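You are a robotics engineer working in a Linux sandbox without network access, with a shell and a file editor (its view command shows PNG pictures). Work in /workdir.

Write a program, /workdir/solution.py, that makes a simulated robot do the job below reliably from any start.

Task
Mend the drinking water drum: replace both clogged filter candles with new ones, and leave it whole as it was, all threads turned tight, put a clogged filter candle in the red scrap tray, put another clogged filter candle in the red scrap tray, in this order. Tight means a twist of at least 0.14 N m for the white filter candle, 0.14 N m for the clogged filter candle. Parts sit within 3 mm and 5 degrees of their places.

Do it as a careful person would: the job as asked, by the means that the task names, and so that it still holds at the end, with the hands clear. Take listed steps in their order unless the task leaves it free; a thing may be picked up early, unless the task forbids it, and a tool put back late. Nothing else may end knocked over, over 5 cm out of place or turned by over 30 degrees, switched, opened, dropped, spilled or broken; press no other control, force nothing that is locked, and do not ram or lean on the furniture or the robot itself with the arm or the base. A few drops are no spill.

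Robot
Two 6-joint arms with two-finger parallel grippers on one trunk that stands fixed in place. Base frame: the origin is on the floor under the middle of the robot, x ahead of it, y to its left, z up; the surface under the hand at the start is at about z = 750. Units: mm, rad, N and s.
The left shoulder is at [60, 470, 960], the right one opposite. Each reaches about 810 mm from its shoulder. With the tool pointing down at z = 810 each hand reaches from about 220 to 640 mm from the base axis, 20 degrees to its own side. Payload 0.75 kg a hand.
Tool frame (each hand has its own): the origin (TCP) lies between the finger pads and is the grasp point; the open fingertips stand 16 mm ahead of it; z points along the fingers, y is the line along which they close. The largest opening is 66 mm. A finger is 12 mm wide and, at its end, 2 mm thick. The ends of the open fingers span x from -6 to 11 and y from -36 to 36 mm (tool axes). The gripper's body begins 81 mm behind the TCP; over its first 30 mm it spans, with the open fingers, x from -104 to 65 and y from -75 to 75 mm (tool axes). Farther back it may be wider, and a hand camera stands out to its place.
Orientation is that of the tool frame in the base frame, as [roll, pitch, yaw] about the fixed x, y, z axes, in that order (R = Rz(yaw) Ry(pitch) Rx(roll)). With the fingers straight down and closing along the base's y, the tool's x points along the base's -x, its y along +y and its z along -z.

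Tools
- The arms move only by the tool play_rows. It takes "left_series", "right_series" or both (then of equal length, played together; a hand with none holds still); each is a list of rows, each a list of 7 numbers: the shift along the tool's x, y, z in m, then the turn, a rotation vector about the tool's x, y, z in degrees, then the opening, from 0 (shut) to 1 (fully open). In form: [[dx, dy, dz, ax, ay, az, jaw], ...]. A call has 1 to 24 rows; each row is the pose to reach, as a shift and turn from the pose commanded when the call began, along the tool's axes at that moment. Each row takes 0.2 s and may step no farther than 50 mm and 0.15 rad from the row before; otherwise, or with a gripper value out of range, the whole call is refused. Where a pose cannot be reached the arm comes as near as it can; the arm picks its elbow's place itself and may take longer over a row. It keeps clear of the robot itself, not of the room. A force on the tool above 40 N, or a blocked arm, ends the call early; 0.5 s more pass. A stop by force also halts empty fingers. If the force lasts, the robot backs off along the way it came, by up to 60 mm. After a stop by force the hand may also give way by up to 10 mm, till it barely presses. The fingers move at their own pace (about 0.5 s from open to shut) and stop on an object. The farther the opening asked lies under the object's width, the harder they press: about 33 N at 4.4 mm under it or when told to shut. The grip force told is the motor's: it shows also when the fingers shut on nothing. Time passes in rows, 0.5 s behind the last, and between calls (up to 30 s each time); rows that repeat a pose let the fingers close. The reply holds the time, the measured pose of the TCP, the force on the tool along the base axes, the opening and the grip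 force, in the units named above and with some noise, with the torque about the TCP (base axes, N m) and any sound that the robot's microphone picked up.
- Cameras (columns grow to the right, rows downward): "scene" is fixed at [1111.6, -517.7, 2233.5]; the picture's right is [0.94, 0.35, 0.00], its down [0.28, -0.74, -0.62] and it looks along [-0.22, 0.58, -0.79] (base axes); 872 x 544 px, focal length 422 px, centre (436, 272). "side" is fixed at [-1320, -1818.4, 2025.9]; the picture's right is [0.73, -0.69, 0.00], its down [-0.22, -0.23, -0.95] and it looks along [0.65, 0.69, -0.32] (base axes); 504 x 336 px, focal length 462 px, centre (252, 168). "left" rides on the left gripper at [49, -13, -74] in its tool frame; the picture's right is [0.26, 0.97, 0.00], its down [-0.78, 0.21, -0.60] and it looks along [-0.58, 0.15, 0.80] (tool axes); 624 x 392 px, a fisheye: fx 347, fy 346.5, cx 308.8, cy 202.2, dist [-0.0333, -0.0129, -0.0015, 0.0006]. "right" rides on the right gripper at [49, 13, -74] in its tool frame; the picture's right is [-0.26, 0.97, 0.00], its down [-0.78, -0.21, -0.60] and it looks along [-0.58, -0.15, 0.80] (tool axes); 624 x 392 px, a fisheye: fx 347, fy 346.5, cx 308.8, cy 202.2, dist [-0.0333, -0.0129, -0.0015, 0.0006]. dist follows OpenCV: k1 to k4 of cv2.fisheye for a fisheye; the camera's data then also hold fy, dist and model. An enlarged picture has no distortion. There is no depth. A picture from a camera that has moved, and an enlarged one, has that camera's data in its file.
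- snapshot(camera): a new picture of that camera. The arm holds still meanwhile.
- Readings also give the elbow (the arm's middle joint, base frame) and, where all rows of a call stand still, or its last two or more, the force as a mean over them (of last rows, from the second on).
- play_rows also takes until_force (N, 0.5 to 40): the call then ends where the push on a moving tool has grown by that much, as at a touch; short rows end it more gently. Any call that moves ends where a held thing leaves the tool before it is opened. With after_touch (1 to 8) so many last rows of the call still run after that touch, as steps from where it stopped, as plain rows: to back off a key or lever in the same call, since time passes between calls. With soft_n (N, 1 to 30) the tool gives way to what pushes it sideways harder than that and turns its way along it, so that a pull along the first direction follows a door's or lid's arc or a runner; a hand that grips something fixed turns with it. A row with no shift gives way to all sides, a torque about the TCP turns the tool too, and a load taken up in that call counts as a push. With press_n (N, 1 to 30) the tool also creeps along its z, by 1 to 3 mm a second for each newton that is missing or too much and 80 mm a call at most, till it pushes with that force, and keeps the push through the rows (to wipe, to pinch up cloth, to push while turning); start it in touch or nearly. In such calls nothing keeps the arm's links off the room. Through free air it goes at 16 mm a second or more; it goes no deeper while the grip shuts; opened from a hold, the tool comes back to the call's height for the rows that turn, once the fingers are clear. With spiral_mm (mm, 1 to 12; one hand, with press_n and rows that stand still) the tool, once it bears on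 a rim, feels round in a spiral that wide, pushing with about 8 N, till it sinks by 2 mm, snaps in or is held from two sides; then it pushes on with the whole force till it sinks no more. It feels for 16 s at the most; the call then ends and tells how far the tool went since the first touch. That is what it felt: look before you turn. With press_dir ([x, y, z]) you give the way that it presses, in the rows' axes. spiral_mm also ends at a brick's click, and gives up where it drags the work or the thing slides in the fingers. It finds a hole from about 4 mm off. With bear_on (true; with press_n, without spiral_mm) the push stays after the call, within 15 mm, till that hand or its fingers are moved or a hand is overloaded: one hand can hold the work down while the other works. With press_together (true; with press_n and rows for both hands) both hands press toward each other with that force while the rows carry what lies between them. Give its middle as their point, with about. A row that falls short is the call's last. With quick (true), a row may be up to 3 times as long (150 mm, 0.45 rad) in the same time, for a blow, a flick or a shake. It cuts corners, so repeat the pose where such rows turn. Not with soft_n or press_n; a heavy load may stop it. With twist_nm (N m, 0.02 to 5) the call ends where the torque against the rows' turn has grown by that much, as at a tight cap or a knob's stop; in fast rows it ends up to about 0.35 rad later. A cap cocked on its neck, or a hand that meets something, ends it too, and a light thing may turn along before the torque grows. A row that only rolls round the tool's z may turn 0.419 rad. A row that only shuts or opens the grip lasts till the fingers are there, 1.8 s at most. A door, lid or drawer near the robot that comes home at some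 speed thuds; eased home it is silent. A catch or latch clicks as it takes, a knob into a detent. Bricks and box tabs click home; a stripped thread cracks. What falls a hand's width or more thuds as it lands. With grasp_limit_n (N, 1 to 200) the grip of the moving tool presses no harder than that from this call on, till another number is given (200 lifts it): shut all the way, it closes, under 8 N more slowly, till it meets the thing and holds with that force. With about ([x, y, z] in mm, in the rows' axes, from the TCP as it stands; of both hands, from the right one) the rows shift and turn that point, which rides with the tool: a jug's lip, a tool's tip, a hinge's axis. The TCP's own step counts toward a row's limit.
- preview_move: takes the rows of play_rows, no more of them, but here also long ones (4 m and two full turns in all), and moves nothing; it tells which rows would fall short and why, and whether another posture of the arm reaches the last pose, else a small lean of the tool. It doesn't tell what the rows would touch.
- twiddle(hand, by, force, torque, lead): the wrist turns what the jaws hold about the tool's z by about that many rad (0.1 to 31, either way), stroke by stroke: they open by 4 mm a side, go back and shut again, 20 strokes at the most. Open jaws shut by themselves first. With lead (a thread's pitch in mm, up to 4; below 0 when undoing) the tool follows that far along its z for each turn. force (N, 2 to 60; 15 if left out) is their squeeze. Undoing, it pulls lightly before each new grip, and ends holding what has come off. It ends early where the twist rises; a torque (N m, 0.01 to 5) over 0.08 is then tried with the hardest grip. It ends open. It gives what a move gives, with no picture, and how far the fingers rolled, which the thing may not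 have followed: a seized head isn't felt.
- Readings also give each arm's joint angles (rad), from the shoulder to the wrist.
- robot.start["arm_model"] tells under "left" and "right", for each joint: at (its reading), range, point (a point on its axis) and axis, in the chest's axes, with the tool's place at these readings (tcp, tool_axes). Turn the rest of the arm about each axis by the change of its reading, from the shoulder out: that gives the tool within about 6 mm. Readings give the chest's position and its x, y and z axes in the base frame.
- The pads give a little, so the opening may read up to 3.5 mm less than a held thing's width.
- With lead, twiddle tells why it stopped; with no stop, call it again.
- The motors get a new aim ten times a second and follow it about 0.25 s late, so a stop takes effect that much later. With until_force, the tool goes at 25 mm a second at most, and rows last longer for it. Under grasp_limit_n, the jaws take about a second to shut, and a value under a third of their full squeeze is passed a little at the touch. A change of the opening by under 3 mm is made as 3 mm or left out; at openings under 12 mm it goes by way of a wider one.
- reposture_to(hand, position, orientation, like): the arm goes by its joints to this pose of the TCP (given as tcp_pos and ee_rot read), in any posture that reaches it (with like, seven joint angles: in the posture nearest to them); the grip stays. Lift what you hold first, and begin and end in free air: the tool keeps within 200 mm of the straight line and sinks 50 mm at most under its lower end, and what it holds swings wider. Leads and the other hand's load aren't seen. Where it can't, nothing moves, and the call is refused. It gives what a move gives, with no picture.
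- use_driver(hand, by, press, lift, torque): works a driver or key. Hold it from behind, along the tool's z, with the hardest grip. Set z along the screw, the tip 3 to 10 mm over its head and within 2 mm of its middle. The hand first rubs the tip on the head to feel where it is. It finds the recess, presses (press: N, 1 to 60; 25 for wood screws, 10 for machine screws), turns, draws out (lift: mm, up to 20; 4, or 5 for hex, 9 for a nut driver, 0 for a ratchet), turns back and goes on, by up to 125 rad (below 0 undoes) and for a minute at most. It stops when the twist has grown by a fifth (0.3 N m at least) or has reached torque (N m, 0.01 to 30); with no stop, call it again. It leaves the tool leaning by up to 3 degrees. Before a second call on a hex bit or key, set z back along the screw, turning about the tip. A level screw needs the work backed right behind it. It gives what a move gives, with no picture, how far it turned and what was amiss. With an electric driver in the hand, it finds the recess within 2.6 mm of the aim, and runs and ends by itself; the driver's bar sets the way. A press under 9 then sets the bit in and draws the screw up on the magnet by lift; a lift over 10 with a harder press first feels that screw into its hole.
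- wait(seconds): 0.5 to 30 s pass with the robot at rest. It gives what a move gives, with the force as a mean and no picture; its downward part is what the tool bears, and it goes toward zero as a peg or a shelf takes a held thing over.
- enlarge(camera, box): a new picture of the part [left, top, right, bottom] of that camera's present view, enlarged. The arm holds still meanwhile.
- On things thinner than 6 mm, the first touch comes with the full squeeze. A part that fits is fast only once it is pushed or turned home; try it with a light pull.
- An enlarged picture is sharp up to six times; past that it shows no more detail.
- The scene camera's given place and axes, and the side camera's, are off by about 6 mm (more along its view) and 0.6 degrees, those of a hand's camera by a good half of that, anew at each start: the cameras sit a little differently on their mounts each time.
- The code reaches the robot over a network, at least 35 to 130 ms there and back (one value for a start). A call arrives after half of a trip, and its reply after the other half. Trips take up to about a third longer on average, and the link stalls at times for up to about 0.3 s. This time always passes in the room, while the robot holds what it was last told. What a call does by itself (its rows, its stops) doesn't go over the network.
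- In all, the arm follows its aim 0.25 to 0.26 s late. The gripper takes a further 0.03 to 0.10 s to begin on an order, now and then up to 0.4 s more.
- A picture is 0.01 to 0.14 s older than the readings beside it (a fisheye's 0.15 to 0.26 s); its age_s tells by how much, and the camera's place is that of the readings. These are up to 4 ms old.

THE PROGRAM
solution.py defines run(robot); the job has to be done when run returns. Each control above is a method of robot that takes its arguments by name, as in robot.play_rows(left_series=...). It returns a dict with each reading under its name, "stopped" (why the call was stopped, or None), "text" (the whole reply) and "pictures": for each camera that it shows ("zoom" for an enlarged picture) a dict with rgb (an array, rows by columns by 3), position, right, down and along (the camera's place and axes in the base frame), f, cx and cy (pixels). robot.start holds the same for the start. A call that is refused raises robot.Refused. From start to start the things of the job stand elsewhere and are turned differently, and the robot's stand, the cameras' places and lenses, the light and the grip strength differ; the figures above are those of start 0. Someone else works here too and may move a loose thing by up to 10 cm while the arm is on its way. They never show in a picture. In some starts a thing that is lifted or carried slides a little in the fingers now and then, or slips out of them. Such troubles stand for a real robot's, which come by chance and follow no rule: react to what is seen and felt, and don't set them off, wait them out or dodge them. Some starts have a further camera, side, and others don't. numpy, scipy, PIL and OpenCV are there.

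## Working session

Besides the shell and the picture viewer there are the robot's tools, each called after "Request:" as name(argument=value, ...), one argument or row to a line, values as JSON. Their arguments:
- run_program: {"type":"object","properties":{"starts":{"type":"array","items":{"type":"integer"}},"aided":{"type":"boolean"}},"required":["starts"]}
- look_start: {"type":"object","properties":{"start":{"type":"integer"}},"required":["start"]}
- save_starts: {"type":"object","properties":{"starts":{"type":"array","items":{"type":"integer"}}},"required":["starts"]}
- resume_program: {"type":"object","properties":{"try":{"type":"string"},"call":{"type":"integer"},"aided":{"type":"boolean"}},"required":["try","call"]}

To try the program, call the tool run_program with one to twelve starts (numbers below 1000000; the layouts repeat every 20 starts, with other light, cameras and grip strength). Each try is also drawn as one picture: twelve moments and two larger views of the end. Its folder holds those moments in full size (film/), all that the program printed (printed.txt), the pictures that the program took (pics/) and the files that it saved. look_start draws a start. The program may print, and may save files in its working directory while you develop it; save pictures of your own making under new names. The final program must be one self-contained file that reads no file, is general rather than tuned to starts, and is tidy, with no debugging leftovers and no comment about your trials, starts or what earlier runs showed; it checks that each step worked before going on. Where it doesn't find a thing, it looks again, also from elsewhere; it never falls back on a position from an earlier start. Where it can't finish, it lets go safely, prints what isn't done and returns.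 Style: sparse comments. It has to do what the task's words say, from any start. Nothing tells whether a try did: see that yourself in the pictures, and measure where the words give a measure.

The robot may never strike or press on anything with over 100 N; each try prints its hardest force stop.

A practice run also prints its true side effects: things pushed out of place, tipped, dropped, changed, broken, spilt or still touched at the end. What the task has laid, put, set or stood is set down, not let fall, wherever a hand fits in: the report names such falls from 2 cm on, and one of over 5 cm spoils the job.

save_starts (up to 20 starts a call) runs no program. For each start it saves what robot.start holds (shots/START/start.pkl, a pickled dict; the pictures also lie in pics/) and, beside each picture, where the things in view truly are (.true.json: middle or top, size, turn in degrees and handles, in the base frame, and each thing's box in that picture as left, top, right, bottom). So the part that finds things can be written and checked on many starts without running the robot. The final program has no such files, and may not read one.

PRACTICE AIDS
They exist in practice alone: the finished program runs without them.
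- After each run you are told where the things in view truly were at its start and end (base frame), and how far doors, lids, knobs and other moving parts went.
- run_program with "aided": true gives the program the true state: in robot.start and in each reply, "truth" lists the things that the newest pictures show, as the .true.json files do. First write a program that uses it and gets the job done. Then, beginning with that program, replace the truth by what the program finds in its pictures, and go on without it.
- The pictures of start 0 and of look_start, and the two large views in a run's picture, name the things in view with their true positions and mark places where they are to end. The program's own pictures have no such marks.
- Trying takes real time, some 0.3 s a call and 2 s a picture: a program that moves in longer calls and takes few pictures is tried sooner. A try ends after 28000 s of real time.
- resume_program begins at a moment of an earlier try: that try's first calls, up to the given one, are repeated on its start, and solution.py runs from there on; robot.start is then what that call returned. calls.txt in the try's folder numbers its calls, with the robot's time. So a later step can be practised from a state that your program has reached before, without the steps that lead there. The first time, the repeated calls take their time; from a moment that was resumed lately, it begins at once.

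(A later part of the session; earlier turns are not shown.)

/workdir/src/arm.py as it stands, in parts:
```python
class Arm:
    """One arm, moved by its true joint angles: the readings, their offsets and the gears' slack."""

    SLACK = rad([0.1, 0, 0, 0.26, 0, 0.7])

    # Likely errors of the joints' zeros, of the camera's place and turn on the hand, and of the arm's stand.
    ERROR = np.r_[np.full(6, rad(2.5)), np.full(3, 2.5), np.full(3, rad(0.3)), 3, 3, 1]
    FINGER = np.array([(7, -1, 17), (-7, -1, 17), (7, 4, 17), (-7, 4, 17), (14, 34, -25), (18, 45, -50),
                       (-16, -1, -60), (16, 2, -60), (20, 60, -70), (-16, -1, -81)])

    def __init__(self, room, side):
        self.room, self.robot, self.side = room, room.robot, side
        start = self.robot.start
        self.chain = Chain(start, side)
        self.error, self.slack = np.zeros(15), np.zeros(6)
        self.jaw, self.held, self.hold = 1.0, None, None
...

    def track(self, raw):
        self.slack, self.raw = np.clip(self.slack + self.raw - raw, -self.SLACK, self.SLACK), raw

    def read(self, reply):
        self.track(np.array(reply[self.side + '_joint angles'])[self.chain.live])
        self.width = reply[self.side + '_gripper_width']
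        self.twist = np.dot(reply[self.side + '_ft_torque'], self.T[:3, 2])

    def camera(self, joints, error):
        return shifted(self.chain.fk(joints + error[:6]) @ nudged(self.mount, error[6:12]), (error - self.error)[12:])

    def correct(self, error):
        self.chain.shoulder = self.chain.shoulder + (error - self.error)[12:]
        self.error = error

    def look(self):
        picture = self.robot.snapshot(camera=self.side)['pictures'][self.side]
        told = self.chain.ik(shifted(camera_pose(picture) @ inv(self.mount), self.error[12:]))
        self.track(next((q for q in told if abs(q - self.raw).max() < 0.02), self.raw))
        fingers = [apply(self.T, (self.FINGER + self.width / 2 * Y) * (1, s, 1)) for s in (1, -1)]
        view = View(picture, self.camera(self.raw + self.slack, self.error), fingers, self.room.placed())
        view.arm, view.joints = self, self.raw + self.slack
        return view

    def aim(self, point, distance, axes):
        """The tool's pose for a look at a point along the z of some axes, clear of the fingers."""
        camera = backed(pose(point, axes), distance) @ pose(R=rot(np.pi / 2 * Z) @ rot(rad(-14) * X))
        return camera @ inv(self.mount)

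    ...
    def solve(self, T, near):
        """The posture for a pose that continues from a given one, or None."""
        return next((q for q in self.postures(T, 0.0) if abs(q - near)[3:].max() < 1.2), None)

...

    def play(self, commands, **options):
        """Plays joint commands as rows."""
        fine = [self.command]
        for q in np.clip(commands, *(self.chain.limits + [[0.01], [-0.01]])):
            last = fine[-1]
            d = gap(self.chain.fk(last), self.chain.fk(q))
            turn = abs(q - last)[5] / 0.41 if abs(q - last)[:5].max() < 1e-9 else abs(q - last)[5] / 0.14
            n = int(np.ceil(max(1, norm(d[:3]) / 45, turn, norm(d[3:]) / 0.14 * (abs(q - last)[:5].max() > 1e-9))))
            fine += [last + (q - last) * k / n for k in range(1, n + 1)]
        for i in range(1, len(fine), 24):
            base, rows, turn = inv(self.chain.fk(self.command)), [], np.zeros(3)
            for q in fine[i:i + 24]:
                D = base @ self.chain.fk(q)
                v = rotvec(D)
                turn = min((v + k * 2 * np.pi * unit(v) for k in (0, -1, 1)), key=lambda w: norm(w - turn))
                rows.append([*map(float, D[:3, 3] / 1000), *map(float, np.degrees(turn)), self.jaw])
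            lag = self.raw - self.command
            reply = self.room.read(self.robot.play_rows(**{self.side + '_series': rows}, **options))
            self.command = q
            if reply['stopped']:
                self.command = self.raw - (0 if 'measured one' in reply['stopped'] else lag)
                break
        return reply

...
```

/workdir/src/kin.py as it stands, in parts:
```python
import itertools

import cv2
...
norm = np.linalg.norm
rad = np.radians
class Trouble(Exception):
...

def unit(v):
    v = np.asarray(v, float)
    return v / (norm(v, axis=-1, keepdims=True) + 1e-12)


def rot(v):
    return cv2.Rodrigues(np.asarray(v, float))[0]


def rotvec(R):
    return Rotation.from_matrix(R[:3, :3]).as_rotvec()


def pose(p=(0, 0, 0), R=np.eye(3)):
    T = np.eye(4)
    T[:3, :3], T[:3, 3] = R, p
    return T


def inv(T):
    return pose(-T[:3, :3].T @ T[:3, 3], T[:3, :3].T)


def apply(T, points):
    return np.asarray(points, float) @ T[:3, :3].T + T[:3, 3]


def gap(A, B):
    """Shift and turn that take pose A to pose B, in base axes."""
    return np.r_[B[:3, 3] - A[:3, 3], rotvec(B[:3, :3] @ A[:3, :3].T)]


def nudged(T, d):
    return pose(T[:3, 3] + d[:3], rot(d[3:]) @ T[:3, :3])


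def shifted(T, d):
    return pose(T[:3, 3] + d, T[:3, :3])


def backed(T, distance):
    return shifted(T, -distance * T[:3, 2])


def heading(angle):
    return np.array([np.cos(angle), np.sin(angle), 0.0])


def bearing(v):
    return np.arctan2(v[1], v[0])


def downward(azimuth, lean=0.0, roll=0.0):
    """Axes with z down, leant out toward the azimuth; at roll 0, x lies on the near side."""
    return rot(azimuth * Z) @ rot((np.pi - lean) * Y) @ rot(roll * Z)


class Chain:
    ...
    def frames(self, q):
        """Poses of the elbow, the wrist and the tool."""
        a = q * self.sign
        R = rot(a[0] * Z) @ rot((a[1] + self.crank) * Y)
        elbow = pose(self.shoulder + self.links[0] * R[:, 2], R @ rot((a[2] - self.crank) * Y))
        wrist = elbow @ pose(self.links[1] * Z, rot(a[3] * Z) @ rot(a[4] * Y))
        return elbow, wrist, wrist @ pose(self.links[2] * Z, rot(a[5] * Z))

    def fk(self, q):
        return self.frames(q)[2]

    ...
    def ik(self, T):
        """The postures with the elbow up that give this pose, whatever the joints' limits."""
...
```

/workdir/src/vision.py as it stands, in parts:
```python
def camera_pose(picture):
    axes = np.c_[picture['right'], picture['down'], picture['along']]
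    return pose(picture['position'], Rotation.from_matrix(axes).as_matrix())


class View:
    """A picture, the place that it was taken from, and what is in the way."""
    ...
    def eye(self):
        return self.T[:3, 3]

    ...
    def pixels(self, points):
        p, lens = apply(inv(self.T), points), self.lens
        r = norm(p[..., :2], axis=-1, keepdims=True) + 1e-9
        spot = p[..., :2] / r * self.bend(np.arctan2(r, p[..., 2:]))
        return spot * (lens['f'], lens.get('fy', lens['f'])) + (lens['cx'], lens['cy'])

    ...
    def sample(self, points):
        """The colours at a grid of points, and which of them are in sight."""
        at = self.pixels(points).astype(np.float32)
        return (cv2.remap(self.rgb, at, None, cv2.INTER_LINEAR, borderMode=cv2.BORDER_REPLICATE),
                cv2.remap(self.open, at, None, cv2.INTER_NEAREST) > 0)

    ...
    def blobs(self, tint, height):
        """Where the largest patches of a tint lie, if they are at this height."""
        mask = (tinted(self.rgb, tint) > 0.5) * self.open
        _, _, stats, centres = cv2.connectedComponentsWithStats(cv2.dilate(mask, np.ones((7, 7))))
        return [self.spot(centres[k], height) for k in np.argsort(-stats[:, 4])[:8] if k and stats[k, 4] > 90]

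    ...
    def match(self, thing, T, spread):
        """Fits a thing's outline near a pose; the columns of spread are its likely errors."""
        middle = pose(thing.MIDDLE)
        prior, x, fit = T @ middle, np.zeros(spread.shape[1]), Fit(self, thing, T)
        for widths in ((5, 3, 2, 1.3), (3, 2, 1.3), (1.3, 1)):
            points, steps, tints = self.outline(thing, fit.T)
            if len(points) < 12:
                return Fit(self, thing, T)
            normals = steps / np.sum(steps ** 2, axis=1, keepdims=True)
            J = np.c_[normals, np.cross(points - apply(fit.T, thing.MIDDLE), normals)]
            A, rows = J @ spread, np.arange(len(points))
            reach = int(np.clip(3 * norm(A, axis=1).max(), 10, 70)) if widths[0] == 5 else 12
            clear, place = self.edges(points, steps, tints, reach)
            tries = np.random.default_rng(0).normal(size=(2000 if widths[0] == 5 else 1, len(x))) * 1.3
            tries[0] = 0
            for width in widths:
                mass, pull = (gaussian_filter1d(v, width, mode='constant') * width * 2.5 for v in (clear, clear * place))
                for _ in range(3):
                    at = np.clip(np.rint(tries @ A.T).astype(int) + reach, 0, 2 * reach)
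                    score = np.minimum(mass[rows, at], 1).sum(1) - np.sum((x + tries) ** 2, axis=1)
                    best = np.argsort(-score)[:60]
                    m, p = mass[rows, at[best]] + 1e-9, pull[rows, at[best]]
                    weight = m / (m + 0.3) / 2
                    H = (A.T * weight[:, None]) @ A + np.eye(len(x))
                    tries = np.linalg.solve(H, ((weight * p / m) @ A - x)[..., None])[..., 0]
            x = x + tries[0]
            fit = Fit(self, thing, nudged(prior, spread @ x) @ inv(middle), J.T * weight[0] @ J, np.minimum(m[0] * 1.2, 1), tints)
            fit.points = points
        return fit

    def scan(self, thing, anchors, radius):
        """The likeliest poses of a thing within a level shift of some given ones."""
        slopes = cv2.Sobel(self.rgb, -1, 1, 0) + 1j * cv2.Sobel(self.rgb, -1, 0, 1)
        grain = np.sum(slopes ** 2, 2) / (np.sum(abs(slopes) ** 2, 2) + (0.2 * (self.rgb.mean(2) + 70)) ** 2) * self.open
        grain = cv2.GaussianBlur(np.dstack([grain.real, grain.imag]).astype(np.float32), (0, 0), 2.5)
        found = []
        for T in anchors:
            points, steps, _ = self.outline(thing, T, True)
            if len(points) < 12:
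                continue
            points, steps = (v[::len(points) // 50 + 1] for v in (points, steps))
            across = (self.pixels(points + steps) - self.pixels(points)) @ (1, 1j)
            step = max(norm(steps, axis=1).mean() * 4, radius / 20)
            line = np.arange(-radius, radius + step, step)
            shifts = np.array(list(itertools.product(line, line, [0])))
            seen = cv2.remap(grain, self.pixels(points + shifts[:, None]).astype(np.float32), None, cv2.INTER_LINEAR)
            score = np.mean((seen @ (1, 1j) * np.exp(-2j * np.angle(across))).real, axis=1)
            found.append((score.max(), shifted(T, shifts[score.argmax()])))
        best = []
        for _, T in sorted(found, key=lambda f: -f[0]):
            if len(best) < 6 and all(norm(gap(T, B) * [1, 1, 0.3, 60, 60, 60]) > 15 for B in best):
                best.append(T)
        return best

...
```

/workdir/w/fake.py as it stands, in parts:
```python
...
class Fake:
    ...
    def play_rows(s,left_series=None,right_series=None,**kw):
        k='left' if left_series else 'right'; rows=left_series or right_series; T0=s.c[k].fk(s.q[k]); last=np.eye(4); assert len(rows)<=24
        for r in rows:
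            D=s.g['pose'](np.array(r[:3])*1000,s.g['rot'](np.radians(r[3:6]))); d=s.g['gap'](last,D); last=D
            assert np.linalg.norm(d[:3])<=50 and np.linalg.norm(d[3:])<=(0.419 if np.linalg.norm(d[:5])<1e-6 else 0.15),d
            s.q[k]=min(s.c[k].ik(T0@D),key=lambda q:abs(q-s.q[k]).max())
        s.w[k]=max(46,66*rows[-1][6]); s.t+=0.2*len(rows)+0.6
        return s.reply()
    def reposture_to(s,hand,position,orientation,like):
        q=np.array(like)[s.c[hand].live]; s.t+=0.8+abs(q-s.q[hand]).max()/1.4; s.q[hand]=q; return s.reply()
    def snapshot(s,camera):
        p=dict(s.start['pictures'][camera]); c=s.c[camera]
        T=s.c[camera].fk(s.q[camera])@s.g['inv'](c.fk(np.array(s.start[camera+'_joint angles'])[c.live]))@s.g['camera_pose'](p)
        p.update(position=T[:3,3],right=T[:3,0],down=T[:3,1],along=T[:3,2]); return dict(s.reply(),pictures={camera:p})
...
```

View /workdir/w/o.png

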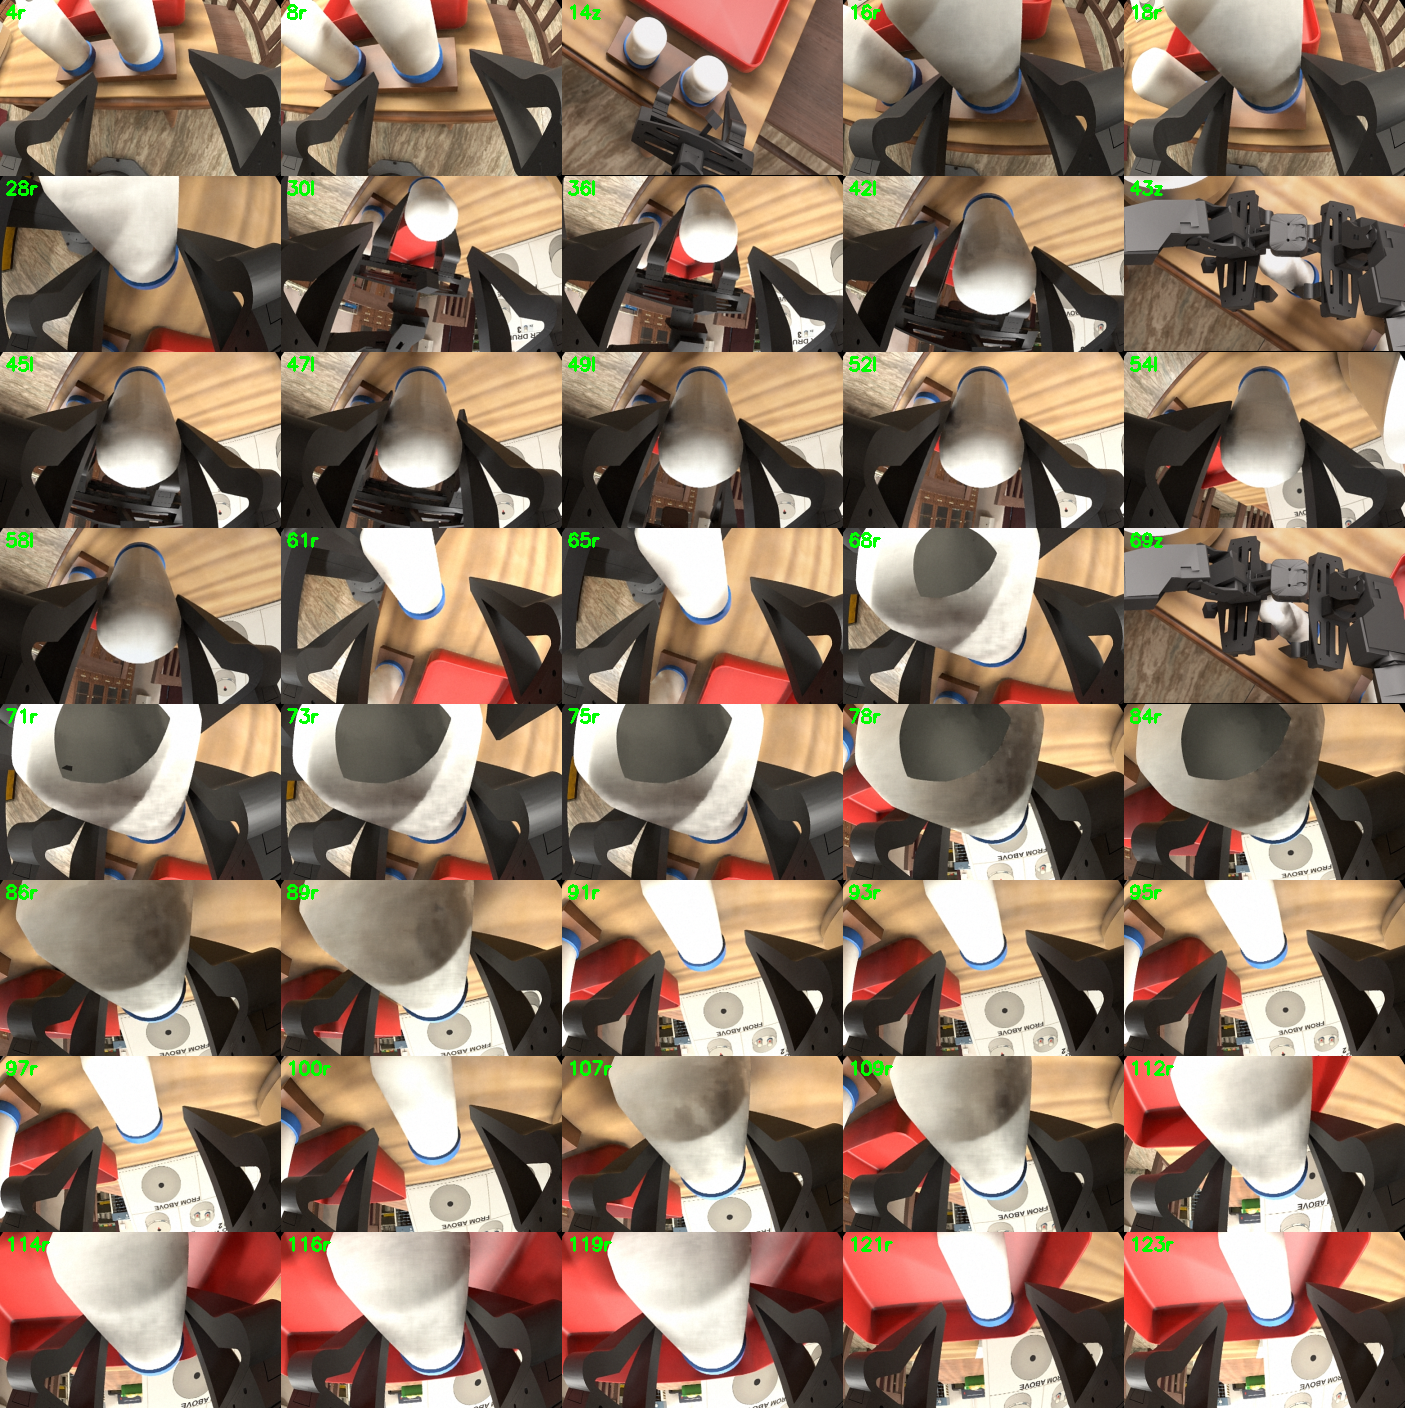

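```bash
cd /workdir && cp -r src old/src_ctx2 && cat > src/things.py <<'EOF'


BOARD = 759.0
PLAIN, BLUE, RED, DARK = range(4)


def box_distance(points, low, high):
    d = np.maximum(low - points, points - high)
    return norm(np.maximum(d, 0), axis=1) + np.minimum(d.max(1), 0)


def tube_distance(points, inner, outer, height):
    return box_distance(np.c_[norm(points[:, :2], axis=1), points[:, 2]], (inner or -outer, 0), (outer, height))


def stroke(points, along, outward, tint):
    """Rows of an outline: a point, the step to the next one, the way outward and the tint inside."""
    return np.c_[points, np.broadcast_to(along, points.shape), np.broadcast_to(outward, points.shape),
                 np.full(len(points), tint)]


def moved(T, outline):
    R = T[:3, :3].T
    return np.c_[apply(T, outline[:, :3]), outline[:, 3:6] @ R, outline[:, 6:9] @ R, outline[:, 9]]


def ring(z, r, tint=PLAIN, slope=(0, 1)):
    angles = np.linspace(0, 2 * np.pi, 240, endpoint=False)
    out = np.c_[np.cos(angles), np.sin(angles), 0 * angles]
    return stroke(r * out + z * Z, np.cross(Z, out) * r * angles[1], slope[0] * Z + slope[1] * out, tint)


def turned(profile, eye, tint=PLAIN):
    """The outline of a convex turned body with these corners (z, radius), as seen from the eye."""
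    corners = np.array([(profile[0][0], 0), *profile, (profile[-1][0], 0)], float)
    normals = unit(np.diff(corners, axis=0)[:, ::-1] * (-1, 1))
    parts = []
    for k, ((z, r), end) in enumerate(zip(corners[1:-1], corners[2:])):
        rim = ring(z, r, tint, normals[k] + normals[k + 1])
        facing = [np.sum(ring(z, r, tint, n)[:, 6:9] * (eye - rim[:, :3]), axis=1) > 0 for n in normals[k:k + 2]]
        parts.append(rim[facing[0] != facing[1]])
        nz, nr = normals[k + 1]
        cosine = (r * nr - nz * (eye[2] - z)) / (nr * norm(eye[:2]) + 1e-9)
        for sign in (1, -1) if abs(cosine) < 1 else ():
            out = heading(bearing(eye) + sign * np.arccos(cosine))
            line = np.linspace(r * out + z * Z, end[1] * out + end[0] * Z, int(norm(end - (z, r))) + 2)
            parts.append(stroke(line[1:], line[1] - line[0], nr * out + nz * Z, tint))
    return np.vstack(parts)


def behind(points, eye, low, high, radius):
    """Which points an upright cylinder hides."""
    d = eye - points
    a, b = np.sort(np.clip((np.array([[low], [high]]) - points[:, 2]) / (d[:, 2] + 1e-9), 0, 1), axis=0)
    t = np.clip(-np.sum(points[:, :2] * d[:, :2], axis=1) / (np.sum(d[:, :2] ** 2, axis=1) + 1e-9), a, b)
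    return (b > a) & (norm(points[:, :2] + t[:, None] * d[:, :2], axis=1) < radius)


def loose(shift, turn, lift=None, spin=None):
    """A spread of so many mm and degrees; along and about the upright they may differ."""
    return np.diag([shift, shift, shift if lift is None else lift, *rad([turn, turn, turn if spin is None else spin])])


class Thing:
    """Its distance, hides and outline work in its own frame T."""

    LEVELS, SPREAD = [BOARD], loose(4, 0.5, 1.5, 2)

    def __init__(self, T):
        self.T, self.lost = T, True

    @property
    def p(self):
        return self.T[:3, 3]

    @property
    def middle(self):
        return apply(self.T, self.MIDDLE)

    def hides(self, points, eye):
        return np.zeros(len(points), bool)

    def resting(self):
        """The nearest pose in which it stands level."""
        height = min(self.LEVELS, key=lambda z: abs(z - self.p[2]))
        return pose((*self.p[:2], height), rot(bearing(self.T[:3, 0]) * Z))

    def guesses(self, view):
        steps = range(-210, 211, 70)
        return [pose((self.p[0] + x, self.p[1] + y, z), self.resting()[:3, :3])
                for x, y, z in itertools.product(steps, steps, self.LEVELS)]

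    def admits(self, fit):
        return True


class Block(Thing):
    def __init__(self, T, low, high):
        self.T, self.lost, self.low, self.high = T, False, low, high

    def distance(self, points):
        return box_distance(points, self.low, self.high)


class Candle(Thing):
    """Its frame lies on its top, with z toward the stem."""

    LENGTH, GRIP, MIDDLE, SPREAD = 127.0, 45.0, 60.0 * Z, loose(3, 2)
    THREAD, PITCH = 8 * np.pi, 1.75
    BODY = [(0.5, 5.0), (2.5, 14.2), (8.4, 20.9), (17.4, 23.5), (101.5, 23.5)]
    COLLAR = [(101.5, 25.9), (114.5, 25.9)]
    BALLS = np.array([(0, 0, 22, 24), (0, 0, 48, 24), (0, 0, 74, 24), (0, 0, 100, 25), (0, 0, 119, 8)])

    def __init__(self, new):
        super().__init__(np.eye(4))
        self.new, self.name = new, 'new candle' if new else 'clogged candle'
        self.undone = 0.0

    @staticmethod
    def at(middle, azimuth, lean):
        return backed(pose(middle, downward(azimuth, lean)), Candle.MIDDLE[2])

    def distance(self, points):
        return tube_distance(points, 0, 25, self.LENGTH)

    def hides(self, points, eye):
        return behind(points, eye, 17.4, 101.5, 23.3) | behind(points, eye, 102, 114, 25.4)

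    def outline(self, eye):
        body, foot = turned(self.BODY, eye), ring(*self.BODY[-1], BLUE, (-1, -0.01))
        return np.vstack([body[body[:, 2] < 100.5], foot, turned(self.COLLAR, eye, BLUE)])

    def resting(self):
        return self.T

    def guesses(self, view):
        axes = [downward(0)] + [downward(a, np.pi / 2) for a in rad(np.arange(0, 360, 15))]
        return [backed(pose(p, R), 108) for p in view.blobs(BLUE, BOARD + 24) for R in axes]

    def admits(self, fit):
        colours = fit.view.sample(apply(fit.T, np.outer(range(15, 80, 4), Z))[None])[0][0]
        red, _, blue = colours[np.argsort(-colours.sum(1))[:6]].mean(0) + 5
        rivals = [t for t in fit.view.others if isinstance(t, Candle) and t is not self and not t.lost]
        return ((np.log(red / blue) < 0.45) == self.new and fit.share(BLUE) > 0.3
                and all(norm(t.middle - apply(fit.T, self.MIDDLE)) > 35 for t in rivals))


class Lid(Thing):
    name = 'lid'
    RADIUS, EDGE, GRIP, MIDDLE, LEVELS = 114.0, 11.2, 31.0, 10.0 * Z, [BOARD, BOARD + 150]
    KNOB = [(31.9, 15.6), (42.4, 15.6), (43.9, 14.0)]
    BALLS = np.c_[ring(8, RADIUS - 8)[::10, :3], np.full(24, 8)]

    def distance(self, points):
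        return np.minimum(tube_distance(points, 0, self.RADIUS, 22), tube_distance(points, 0, 16, 44))

    def hides(self, points, eye):
        return behind(points, eye, 0, self.EDGE - 1, self.RADIUS - 2) | behind(points, eye, 9, 20, 60)

    def outline(self, eye):
        return np.vstack([ring(self.EDGE, self.RADIUS), turned(self.KNOB, eye, DARK)])

    def admits(self, fit):
        return fit.share(DARK) > 0.4


class Drum(Thing):
    name = 'drum'
    RADIUS, BORE, HEIGHT, FLOOR, MIDDLE = 113.3, 108.5, 158.0, 26.0, 158.0 * Z

    def __init__(self, T, candles):
        super().__init__(T)
        self.candles = list(candles)

    def seat(self, k):
        """The pose of the candle in a socket; for an empty one, of a candle that is screwed home."""
        candle = self.candles[k]
        rise = np.clip(candle.undone, 0, candle.THREAD) / (2 * np.pi) * candle.PITCH if candle else 0
        return pose((100 * k - 50, 0, 153.5 + rise), downward(0))

    def parts(self):
        return [(candle, self.seat(k)) for k, candle in enumerate(self.candles) if candle]

    def distance(self, points):
        return np.min([tube_distance(points, self.BORE, self.RADIUS, self.HEIGHT),
                       tube_distance(points, 0, self.RADIUS, self.FLOOR),
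                       *(candle.distance(apply(inv(T), points)) for candle, T in self.parts())], axis=0)

    def hides(self, points, eye):
        d = eye - points
        mouth = points + d * ((self.HEIGHT - points[:, 2]) / d[:, 2])[:, None]
        inside = norm(points[:, :2], axis=1) < self.BORE - 1
        hidden = np.where(inside, (points[:, 2] < self.HEIGHT) & (norm(mouth[:, :2], axis=1) > self.BORE - 1),
                          behind(points, eye, 0, self.HEIGHT - 0.5, self.RADIUS))
        for candle, T in self.parts():
            hidden |= candle.hides(apply(inv(T), points), apply(inv(T), eye))
        return hidden

    def outline(self, eye):
        candles = [moved(T, candle.outline(apply(inv(T), eye))) for candle, T in self.parts()]
        return np.vstack([ring(self.HEIGHT, self.RADIUS), ring(self.HEIGHT, self.BORE), *candles])

    def guesses(self, view):
        places = view.scan(self, super().guesses(view))[:2]
        return [T @ pose(R=rot(a * Z)) for T in places for a in rad(np.arange(-84, 90, 6))]

    def admits(self, fit):
        return fit.share(BLUE) > 0.25


class Tray(Thing):
    name = 'red scrap tray'
    HALF, HEIGHT, FLOOR, MIDDLE = np.array([84.4, 108.3]), 55.0, 4.0, 55.0 * Z

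    def distance(self, points):
        wall = abs(box_distance(points[:, :2], 2 - self.HALF, self.HALF - 2)) - 2
        return box_distance(np.c_[wall, points[:, 2]], (-200, -200), (0, self.HEIGHT))

    def outline(self, eye):
        parts = []
        for out in (X, Y, -X, -Y):
            along, side = np.cross(Z, out), out * np.r_[self.HALF, 0]
            half = abs(along[:2]) @ self.HALF - 22
            height, outward = (3, out - Z) if (eye - side) @ out > 0 else (self.HEIGHT, out + Z)
            parts.append(stroke(side + height * Z + np.outer(np.arange(-half, half), along), along, outward, RED))
        return np.vstack(parts)

    def guesses(self, view):
        spots = view.blobs(RED, BOARD + 30)[:3]
        return super().guesses(view) + [pose(p - 30 * Z, rot(a * Z)) for p in spots for a in rad(np.arange(-90, 90, 10))]
EOF
python3 - <<'EOF'
import re
p='/workdir/src/vision.py'; s=open(p).read()
a=s.index("    def scan(self"); 
s=s[:a]+'''    def track(self, thing, T, spread):
        """A fit near a pose, or farther off where that is clearly better."""
        fit = self.match(thing, T, spread)
        if fit.support < 0.72:
            far = self.match(thing, self.match(thing, T, 3 * spread).T, spread)
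            if far.support > fit.support + 0.08:
                return far
        return fit

    def scan(self, thing, guesses, radius=40):
        """The likeliest poses of a thing within a level shift of some guesses."""
        slopes = cv2.Sobel(self.rgb, -1, 1, 0) + 1j * cv2.Sobel(self.rgb, -1, 0, 1)
        grain = np.sum(slopes ** 2, 2) / (np.sum(abs(slopes) ** 2, 2) + (0.2 * (self.rgb.mean(2) + 70)) ** 2) * self.open
        grain = cv2.GaussianBlur(np.dstack([grain.real, grain.imag]).astype(np.float32), (0, 0), 2.5)
        found = []
        for T in guesses:
            points, steps, _ = self.outline(thing, T, whole=True)
            if len(points) < 12:
                continue
            points, steps = (v[::len(points) // 50 + 1] for v in (points, steps))
            across = (self.pixels(points + steps) - self.pixels(points)) @ (1, 1j)
            step = max(norm(steps, axis=1).mean() * 4, radius / 20)
            line = np.arange(-radius, radius + step, step)
            shifts = np.array(list(itertools.product(line, line, [0])))
            seen = cv2.remap(grain, self.pixels(points + shifts[:, None]).astype(np.float32), None, cv2.INTER_LINEAR)
            score = np.mean((seen @ (1, 1j) * np.exp(-2j * np.angle(across))).real, axis=1)
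            found.append((score.max(), shifted(T, shifts[score.argmax()])))
        best = []
        for _, T in sorted(found, key=lambda f: -f[0]):
            if len(best) < 8 and all(norm(gap(T, B) * [1, 1, 0.3, 60, 60, 60]) > 15 for B in best):
                best.append(T)
        return best

    def find(self, thing, guesses, radius=40):
        """The best fit of a thing around some guesses, or None."""
        fits = [self.match(thing, T, loose(6, 3)) for T in self.scan(thing, guesses, radius)]
        return max((f for f in fits if f.sure and thing.admits(f)), key=lambda f: f.hits.sum() * f.support, default=None)


class Fit:
    def __init__(self, view, thing, T, information=np.zeros((6, 6)), hits=np.zeros(0), tints=np.zeros(0)):
        self.view, self.thing, self.T = view, thing, T
        self.information, self.hits, self.tints = information, hits, tints
        self.support = hits.sum() / (len(hits) + 8)
        self.sure = self.support > 0.5

    def share(self, tint):
        return self.hits[self.tints == tint].sum() / (np.sum(self.tints == tint) + 2)


def tinted(rgb, tint):
    """How surely colours are of a tint, from 0 to 1."""
    r, g, b = np.moveaxis(np.log(rgb + 25), -1, 0)
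    if tint == BLUE:
        return np.clip((b - r - 0.15) / 0.3, 0, 1)
    return np.clip((r - g - 1.5 * np.maximum(g - b, 0) - 0.15) / 0.3, 0, 1)
'''
s=s.replace("            fit.points = points\n","")
s=s.replace("""            fit = Fit(self, thing, nudged(prior, spread @ x) @ inv(middle), J.T * weight[0] @ J, np.minimum(m[0] * 1.2, 1), tints)
""","""            hits = np.minimum(m[0] * 1.2, 1)
            fit = Fit(self, thing, nudged(prior, spread @ x) @ inv(middle), J.T * weight[0] @ J, hits, tints)
""")
open(p,'w').write(s)

p='/workdir/src/arm.py'; s=open(p).read()
s=s.replace("""    SLACK = rad([0.1, 0, 0, 0.26, 0, 0.7])

    # Likely errors of the joints' zeros, of the camera's place and turn on the hand, and of the arm's stand.
    ERROR = np.r_[np.full(6, rad(2.5)), np.full(3, 2.5), np.full(3, rad(0.3)), 3, 3, 1]
""","""    SLACK = rad([0.1, 0, 0, 0.26, 0, 0.7])
    # Likely errors of the joints' zeros, of the camera's place and turn on the hand, and of the arm's stand.
    ERROR = np.r_[rad([1.5, 0.8, 1.2, 3.2, 2, 2.4]), np.full(3, 2.5), np.full(3, rad(0.3)), 3, 3, 1]
    STIFFNESS = 210.0
""")
a=s.index("    def look(self):"); b=s.index("    def aim(self")
s=s[:a]+'''    def view(self, picture, T):
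        """A picture as taken with the tool at a pose."""
        fingers = [apply(T, (self.FINGER + self.width / 2 * Y) * (1, s, 1)) for s in (1, -1)]
        others = self.room.placed()
        if self.held:
            self.held.T = T @ self.hold
        return View(picture, T @ nudged(self.mount, self.error[6:12]), fingers, others)

    def look(self):
        picture = self.robot.snapshot(camera=self.side)['pictures'][self.side]
        told = self.chain.ik(shifted(camera_pose(picture) @ inv(self.mount), self.error[12:]))
        self.note(next((q for q in told if abs(q - self.raw).max() < 0.02), self.raw))
        view = self.view(picture, self.T)
        view.arm, view.joints = self, self.raw + self.slack
        return view

    def hidden(self, thing, T):
        """The share of a thing's outline that would be out of sight with the tool at a pose."""
        view = self.view(self.robot.start['pictures'][self.side], T)
        return 1 - len(view.outline(thing, thing.T)[0]) / (len(view.outline(thing, thing.T, whole=True)[0]) + 1)

'''+s[b:]
s=s.replace("    def track(self, raw):","    def note(self, raw):").replace("self.track(np.array(reply","self.note(np.array(reply")
a=s.index("    def play(self")
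s=s[:a]+'''    def play(self, commands, touch=False, **options):
        """Plays joint commands as rows; tells whether they ran to their end."""
        fine = [self.command]
        for q in np.clip(commands, *(self.chain.limits + [[0.01], [-0.01]])):
            last = fine[-1]
            d, change = gap(self.chain.fk(last), self.chain.fk(q)), abs(q - last)
            turn = change[5] / 0.41 if change[:5].max() < 1e-9 else max(change[5], norm(d[3:])) / 0.14
            n = int(np.ceil(max(1, norm(d[:3]) / 45, turn)))
            fine += [last + (q - last) * k / n for k in range(1, n + 1)]
        for i in range(1, len(fine), 24):
            base, rows, turn = inv(self.chain.fk(self.command)), [], np.zeros(3)
            for q in fine[i:i + 24]:
                D = base @ self.chain.fk(q)
                v = rotvec(D)
                turn = min((v + k * 2 * np.pi * unit(v) for k in (0, -1, 1)), key=lambda w: norm(w - turn))
                rows.append([*map(float, D[:3, 3] / 1000), *map(float, np.degrees(turn)), self.jaw])
            if not self.ended(self.robot.play_rows(**{self.side + '_series': rows}, **options), q, touch):
                return False
        return True

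    def ended(self, reply, command, touch=False):
        """Takes in the reply to a move; a stop that was not looked for is trouble."""
        for arm in self.room.arms:
            arm.read(reply)
        self.command = self.raw if reply['stopped'] else command
        self.room.check_loads()
        if reply['stopped'] and not touch:
            raise Trouble(f'the {self.side} arm was stopped')
        return not reply['stopped']

    def follow(self, path, touch=False):
        """Follows postures, each joint led by its slack and by what its friction holds it back."""
        first, last, way = self.raw, self.q, np.zeros(6)
        commands = [self.command]
        for q in path:
            moves = abs(q - last) > 0.0011
            way, last = np.where(moves, np.sign(q - last), way), np.where(moves, q, last)
            commands.append(np.where(way != 0, self.led(last, way), commands[-1]))
        self.play(commands[1:] + commands[-1:], touch)
        if not touch:
            self.learn(first, way)

    def led(self, q, way):
        return q - self.offset + way * self.SLACK - np.where(way > 0, *self.lag)

    def learn(self, first, way):
        lag = self.raw - self.command
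        for j in np.flatnonzero(way):
            side = int(way[j] < 0)
            stirred = (self.raw[j] - first[j]) * way[j] > 0.001
            self.lag[side, j] = np.clip(lag[j] if stirred else lag[j] - way[j] * 0.001, -0.04, 0.07)
            self.lag[1 - side, j] = (min if side else max)(self.lag[1 - side, j], self.lag[side, j])

    def move(self, goal, step=25.0, within=None, touch=False):
        """Goes straight to a pose, and corrects till it is within so many mm."""
        for _ in range(5 if within else 1):
            d = gap(self.T, goal)
            if within and norm(d[:3]) < within and norm(d[3:]) < within * 0.01:
                break
            path = self.line(goal, step)
            if path is None:
                raise Trouble(f'the {self.side} hand cannot reach its goal')
            self.follow(path, touch)

    def jump(self, q):
        """Goes to a posture by its joints, through free air."""
        first, way = self.raw, np.sign(q - self.q)
        command = np.clip(self.led(q, way), *(self.chain.limits + [[0.02], [-0.02]]))
        T, like = self.chain.fk(command), np.zeros(7)
        like[self.chain.live] = command
        try:
            reply = self.robot.reposture_to(
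                hand=self.side, position=(T[:3, 3] - self.error[12:]).tolist(), like=like.tolist(),
                orientation=Rotation.from_matrix(T[:3, :3]).as_euler('xyz').tolist())
        except self.robot.Refused:
            if abs(q - self.q).max() < 0.3:
                raise Trouble(f'the {self.side} arm refuses its way')
            self.jump((self.q + q) / 2)
            return self.jump(q)
        self.ended(reply, command)
        self.learn(first, way * (abs(self.raw - first) > 0.05))

    def grip(self, jaw):
        self.jaw = jaw
        self.play([self.command] * 2, touch=True)

    def roll(self, angle, step=0.41, **options):
        """Rolls the wrist to a reading."""
        angles = np.linspace(self.command[5], angle, int(abs(angle - self.command[5]) / step) + 2)[1:]
        return self.play([np.r_[self.command[:5], a] for a in angles], **options)

    def press(self, force):
        """Leans down on what the hand holds; with no force, lets shoulder and elbow rest."""
        elbow, _, tool = self.chain.frames(self.q)
        command = self.command.copy()
        for j, joint in ((1, self.chain.shoulder), (2, elbow[:3, 3])):
            lever = (tool[:3, 3] - joint) @ heading(self.azimuth(tool[:3, 3])) / 1000
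            lead = force * lever / self.STIFFNESS - self.lag[0, j] if force else -self.lag[:, j].mean()
            command[j] = self.raw[j] + lead
        self.play([command] * 2, touch=True)

    def balls(self, q):
        """Balls that cover the forearm, the hand and its load: centres and radii."""
        elbow, wrist, tool = self.chain.frames(q)
        half = (self.width if self.held else 66) / 2
        finger = (2, 1, 11, 5), (0, 3, -3, 9), (0, 6, -25, 15), (0, 8, -55, 24)
        hand = [(x, s * (half + y), z, r) for s in (1, -1) for x, y, z, r in finger]
        hand += [(0, y, -100, 27) for y in (-55, -20, 20, 55)]
        hand += [(0, 0, -145, 32), (*self.mount[:3, 3], 13), (-82, 0, -103, 28), (-45, 0, -120, 22)]
        if self.held:
            hand += list(np.c_[apply(self.hold, self.held.BALLS[:, :3]), self.held.BALLS[:, 3]])
        hand = np.array(hand, float)
        forearm = np.linspace(wrist[:3, 3], elbow[:3, 3], 6)
        return np.vstack([apply(tool, hand[:, :3]), forearm]), np.r_[hand[:, 3], np.full(6, 38)]
'''
open(p,'w').write(s)
EOF
cat > src/room.py <<'EOF'


class Room:
    """What the arms have to keep clear of, and ways that do so."""

    PARKED = np.array([0.3, -0.45, 1.4, 0, 1.5, 0])

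    def __init__(self, robot):
        self.robot = robot
        self.arms = self.left, self.right = Arm(self, 'left'), Arm(self, 'right')
        self.fixtures = [Block(np.eye(4), (-300, -700, 0), (200, 700, 835))]
        self.fixtures += [Block(pose(arm.chain.shoulder), (-100, -70, -200), (70, 70, 40)) for arm in self.arms]
        self.furniture = [Block(np.eye(4), (200, -900, 0), (1500, 900, 1000))]
        self.things = []

    def holder(self, thing):
        return next((arm for arm in self.arms if arm.held is thing), None)

    def other(self, arm):
        return self.right if arm is self.left else self.left

    def placed(self):
        """The loose things, the held ones at their present places."""
        for arm in self.arms:
            if arm.held:
                arm.held.T = arm.T @ arm.hold
        return list(self.things)

    def check_loads(self):
        for arm in self.arms:
            if arm.held and arm.width < arm.held.GRIP - 14:
                thing, arm.held = arm.held, None
                thing.T, thing.lost = arm.T @ arm.hold, True
                thing.T[2, 3] += BOARD + 25 - thing.middle[2]
                raise Trouble(f'the {thing.name} slipped out of the {arm.side} hand')

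    def distances(self, points, skip=()):
        things = [t for t in self.fixtures + self.furniture + self.things if t not in skip and not self.holder(t)]
        return np.min([t.distance(apply(inv(t.T), points)) for t in things], axis=0)

    def gaps(self, arm, postures, skip=()):
        """How near each of an arm's balls comes to anything in these postures."""
        centres, radii = zip(*map(arm.balls, postures))
        points = np.vstack(centres)
        d = np.minimum(points[:, 2] - BOARD, self.distances(points, skip))
        other = self.other(arm)
        if other not in skip:
            centres, sizes = other.balls(other.q)
            d = np.minimum(d, (norm(points[:, None] - centres, axis=2) - sizes).min(1))
        return d.reshape(len(postures), -1).min(0) - radii[0]

    def rate(self, arm, poses, skip=(), least=-3):
        """The cost of going straight through these poses, and the posture to begin with."""
        best = np.inf, None
        stretch = min(arm.chain.stretch(T) for T in poses)
        for first in arm.postures(poses[0]) if stretch > 6 else ():
            path = [first]
            for T in poses[1:]:
                path += arm.line(T, 60, path[-1]) or [None]
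                if path[-1] is None:
                    break
            else:
                bend = min(abs(q[4]) for q in path)
                limit = min(abs(q - arm.offset - arm.chain.limits).min() for q in path)
                gaps = self.gaps(arm, path, skip)
                if bend > 0.2 and limit > 0.05 and gaps.min() > least:
                    cost = 2 * np.sum(np.maximum(1 - gaps / 25, 0) ** 2) + 3 * max(1 - stretch / 35, 0) ** 2
                    cost += 3 * max(1 - bend / 0.7, 0) ** 2 + max(1 - limit / 0.3, 0)
                    cost += 0.25 * abs(first[3]) + 0.05 * norm(first - arm.q) + 0.5 * (first[4] < 0)
                    best = min(best, (cost, first), key=lambda b: b[0])
        return best

    def choose(self, arm, options, skip=(), least=-3):
        """The best of some (cost, poses): the first posture and the poses."""
        best = np.inf, None
        for cost, poses in sorted(options, key=lambda o: o[0]):
            if cost < best[0]:
                extra, q = self.rate(arm, poses, skip, least)
                if cost + extra < best[0]:
                    best = cost + extra, (q, poses)
        if best[1] is None:
            raise OutOfReach(f'the {arm.side} hand has no room or reach')
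        return best[1]

    def go(self, arm, q):
        """Takes an arm to a posture, by way of raised ones where something is in between."""
        def clearance(route):
            legs = [np.linspace(a, b, int(abs(b - a).max() / 0.06) + 2) for a, b in zip([start] + route, route)]
            return self.gaps(arm, np.vstack(legs)).min()

        def raised(q, by):
            return np.clip(q - [0, by, 0, 0, 0, 0], *(arm.chain.limits + arm.offset + [[0.1], [-0.1]]))

        def drawn(q, by):
            return [v for v in [arm.solve(backed(arm.chain.fk(q), by * 250), q)] if v is not None]

        start, routes = arm.q, [[q]]
        for by in (0.2, 0.45):
            firsts, lasts = ([[], [raised(v, by)], drawn(v, by)] for v in (start, q))
            middles = [[], [raised((start + q) / 2, by)]]
            routes += [a + b + c + [q] for a, b, c in itertools.product(firsts, middles, lasts) if a or b or c]
        wanted = min(30, self.gaps(arm, [start, q]).min() - 3)
        route = next((r for r in sorted(routes, key=len) if clearance(r) >= wanted), None) or max(routes, key=clearance)
        if clearance(route) < min(wanted, 5):
            raise Trouble(f'the {arm.side} hand has no free way')
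        for a, b in zip([start] + route, route):
            legs = int(np.max(abs(b - a) / [0.9, 0.9, 0.9, 1.4, 1.4, 3])) + 1
            for posture in np.linspace(a, b, legs + 1)[1:]:
                arm.jump(posture)

    def park(self, arm):
        if abs(arm.q - self.PARKED).max() > 0.15:
            self.go(arm, self.PARKED)
EOF
cat > src/survey.py <<'EOF'


def calibrate(arms, fits):
    """Finds the arms' errors and the places of standing things that agree best with the pictures.

    Returns how badly each fit agrees with them.
    """
    things = list(dict.fromkeys(fit.thing for fit in fits))
    views = list(dict.fromkeys(fit.view for fit in fits))
    standing, weights = loose(100, 0.1, 0.7, 20), []
    for fit in fits:
        lever = np.eye(6)
        lever[:3, 3:] = np.cross(np.eye(3), apply(fit.T, fit.thing.MIDDLE) - fit.view.eye).T
        noise = lever @ loose(1.2, 0.2)
        values, vectors = np.linalg.eigh(fit.information @ np.linalg.inv(np.eye(6) + noise @ noise.T @ fit.information))
        weights.append(np.sqrt(np.maximum(values, 0))[:, None] * vectors.T)
    seen = [inv(fit.view.T) @ fit.T @ pose(fit.thing.MIDDLE) for fit in fits]

    def unpack(x):
        places = {t: nudged(t.resting(), standing @ d) for t, d in zip(things, x[30:].reshape(-1, 6))}
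        return dict(zip(arms, x[:30].reshape(2, 15) * Arm.ERROR)), places

    def misfits(x):
        errors, places = unpack(x)
        back = {view: view.T @ inv(view.arm.camera(view.joints, errors[view.arm])) for view in views}
        return np.array([w @ gap(f.view.T @ T, back[f.view] @ places[f.thing] @ pose(f.thing.MIDDLE))
                         for f, T, w in zip(fits, seen, weights)])

    x = np.r_[np.ravel([arm.error / Arm.ERROR for arm in arms]), np.zeros(6 * len(things))]
    for tolerance in (1e4, 300, 100, 30, 15):
        r = misfits(x)
        J = np.array([(misfits(x + 1e-3 * e) - r).ravel() * 1e3 for e in np.eye(len(x))])
        trust = np.repeat(1 / (1 + np.sum(r ** 2, axis=1) / tolerance), 6)
        x = x - np.linalg.solve(J * trust @ J.T + np.eye(len(x)), J * trust @ r.ravel() + x)
    r = np.sum(misfits(x) ** 2, axis=1)
    errors, places = unpack(x)
    for arm in arms:
        arm.correct(errors[arm])
    for thing in things:
        thing.T = places[thing]
    return r


class Bench(Room):
    """The things of the job, and the ways to find them and keep them in sight."""

    HELD = loose(3, 2.5)

    def __init__(self, robot):
        super().__init__(robot)
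        self.new, self.clogged = ([Candle(new), Candle(new)] for new in (True, False))
        self.lid = Lid(pose((self.left.chain.shoulder[0] + 400, 250, BOARD + 150)))
        self.tray = Tray(pose((self.right.chain.shoulder[0] + 400, -250, BOARD)))
        self.drum = Drum(np.eye(4), self.clogged)
        self.things = [self.lid, self.tray, self.drum, *self.new]
        self.board = np.eye(4)

    def track(self, view, thing, spread=None):
        """Brings a thing's pose up to date with a view; tells whether it was seen."""
        arm = self.holder(thing)
        if spread is None:
            spread = self.HELD if arm else thing.SPREAD
        fit = view.track(thing, thing.T if arm else thing.resting(), spread)
        if fit.sure:
            thing.T = fit.T
            if arm:
                arm.hold = inv(arm.T) @ fit.T
        return fit.sure

    def see(self, arm, *things, spread=None):
        view = arm.look()
        for thing in things:
            if not self.track(view, thing, spread):
                thing.lost = not self.holder(thing)
                raise Trouble(f'the {thing.name} was not seen at its place')

    def look_at(self, arm, thing, distance, aside=(0, 0, 0), swing=0.0):
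        point, options = thing.middle + aside, []
        for lean, turn, roll in itertools.product((0.15, 0.4, 0.65, 0.9), (0, -0.5, 0.5), (0, -1, 1)):
            T = arm.aim(point, distance, downward(arm.azimuth(point) + swing + turn, lean, roll))
            if arm.postures(T):
                options.append((lean + 0.3 * abs(turn) + 0.2 * abs(roll) + 4 * arm.hidden(thing, T), [T]))
        self.go(arm, self.choose(arm, options, least=30)[0])
        return arm.look()

    def seek(self, thing, view=None, distance=330):
        """Searches a view for a thing, then looks for it from more and more places, with either hand."""
        spots = [((0, 0, 0), 0), ((0, 0, 0), 0.9)] + [(200 * heading(a), 0) for a in rad([90, -90, 0, 180])]
        arms = sorted(self.arms, key=lambda arm: norm(thing.p - arm.chain.shoulder))
        fit = view and view.find(thing, thing.guesses(view))
        for arm, (aside, swing) in itertools.product(arms, spots):
            if fit:
                break
            self.park(self.other(arm))
            with contextlib.suppress(OutOfReach):
                view = self.look_at(arm, thing, distance + 70 * any(aside), aside, swing)
                fit = view.find(thing, thing.guesses(view))
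        if not fit:
            raise Trouble(f'the {thing.name} cannot be found')
        thing.T, thing.lost = fit.T, False
        if not self.calibrated:
            return fit
        self.track(fit.view, thing)
        return fit

    def viewpoints(self, arm, point, count=6):
        """Postures that look at a point and differ as much as they can."""
        postures = []
        for _ in range(4000):
            distance, lean, azimuth, roll = self.dice.uniform((230, 0, -np.pi, -np.pi), (330, 0.8, np.pi, np.pi))
            T = arm.aim(point, distance, downward(azimuth, lean, roll))
            postures += [q for q in arm.postures(T, 0.15) if q[4] > 0.4 and abs(q[3]) < 1.6
                         and arm.chain.stretch(T) > 15 and self.gaps(arm, [q]).min() > 60]
            if len(postures) >= 80:
                break
        chosen = postures[:1]
        while len(chosen) < min(count, len(postures)):
            chosen.append(max(postures, key=lambda q: min(norm((q - c) * [2, 2, 2, 1, 1.5, 0.6]) for c in chosen)))
        return sorted(chosen, key=lambda q: q[5])

    def lay_out(self):
        """Places the board by its candle holder, with the leaflet that stands on it."""
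        self.new.sort(key=lambda candle: candle.p[1])
        a, b = (candle.middle for candle in self.new)
        self.board = pose((*(a + b)[:2] / 2, BOARD), rot((bearing(b - a) - np.pi / 2) * Z))
        self.furniture = [Block(self.board, (-35, -80, 0), (35, 80, 16)),
                          Block(self.board @ pose((314, 0, 0), rot(rad(30) * Y)), (0, 74, -200), (200, 494, 305))]
        self.drum.T = pose((*self.lid.p[:2], BOARD), self.board[:3, :3] @ rot(np.pi / 2 * Z))

    def survey(self):
        """Finds the things, and learns the arms' errors from views of them."""
        for thing in self.things:
            thing.lost = True
        fits = [self.seek(self.lid, distance=400), self.seek(self.tray, distance=400)]
        for candle in self.new:
            candle.T = Candle.at(self.tray.middle - 100 * X, 0, 0)
            fits.append(self.seek(candle, fits[-1].view, 400))
        for candle in self.new:
            candle.T = Candle.at((*candle.middle[:2], BOARD + 71), 0, 0)
        self.lay_out()
        views = list(dict.fromkeys(fit.view for fit in fits))
        for arm, near, far, point in ((self.right, self.tray, self.lid, self.tray.middle - 40 * X),
                                      (self.left, self.lid, self.tray, self.lid.middle)):
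            self.park(self.other(arm))
            shots = []
            for q in self.viewpoints(arm, point):
                self.go(arm, q)
                shots.append((arm.look(), near))
            with contextlib.suppress(OutOfReach):
                shots.append((self.look_at(arm, far, 400), far))
            views += [view for view, _ in shots]
            fits += filter(None, (view.find(t, [shifted(t.resting(), h * Z) for h in (-15, 0, 15)], 80) for view, t in shots))
        for _ in range(2):
            calibrate(self.arms, fits)
            for view in views:
                view.T = view.arm.camera(view.joints, view.arm.error)
            fits = [view.match(t, t.T, loose(3, 0.7)) for view in views for t in (self.lid, self.tray, *self.new)]
            fits = [fit for fit in fits if fit.sure]
        agreeing = [fit for fit, misfit in zip(fits, calibrate(self.arms, fits)) if misfit < 30]
        for arm in self.arms:
            if len({fit.view for fit in agreeing if fit.view.arm is arm}) < 6:
                raise Trouble(f'the views of the {arm.side} hand do not agree')
        self.lay_out()
        self.calibrated = True
EOF
python3 - <<'EOF'
p='/workdir/src/survey.py'; s=open(p).read()
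s=s.replace("""        self.board = np.eye(4)
""","""        self.board, self.calibrated, self.dice = np.eye(4), False, np.random.default_rng(0)
""").replace("""        if not self.calibrated:
            return fit
        self.track(fit.view, thing)
        return fit
""","""        if self.calibrated:
            self.track(fit.view, thing)
        return fit
""")
open(p,'w').write(s)
p='/workdir/src/kin.py'; s=open(p).read()
s=s.replace("import itertools\n","import contextlib\nimport itertools\n").replace("""    pass


def unit""","""    pass


class OutOfReach(Trouble):
    pass


def unit""")
open(p,'w').write(s)
EOF
```

```text
(no output)
```

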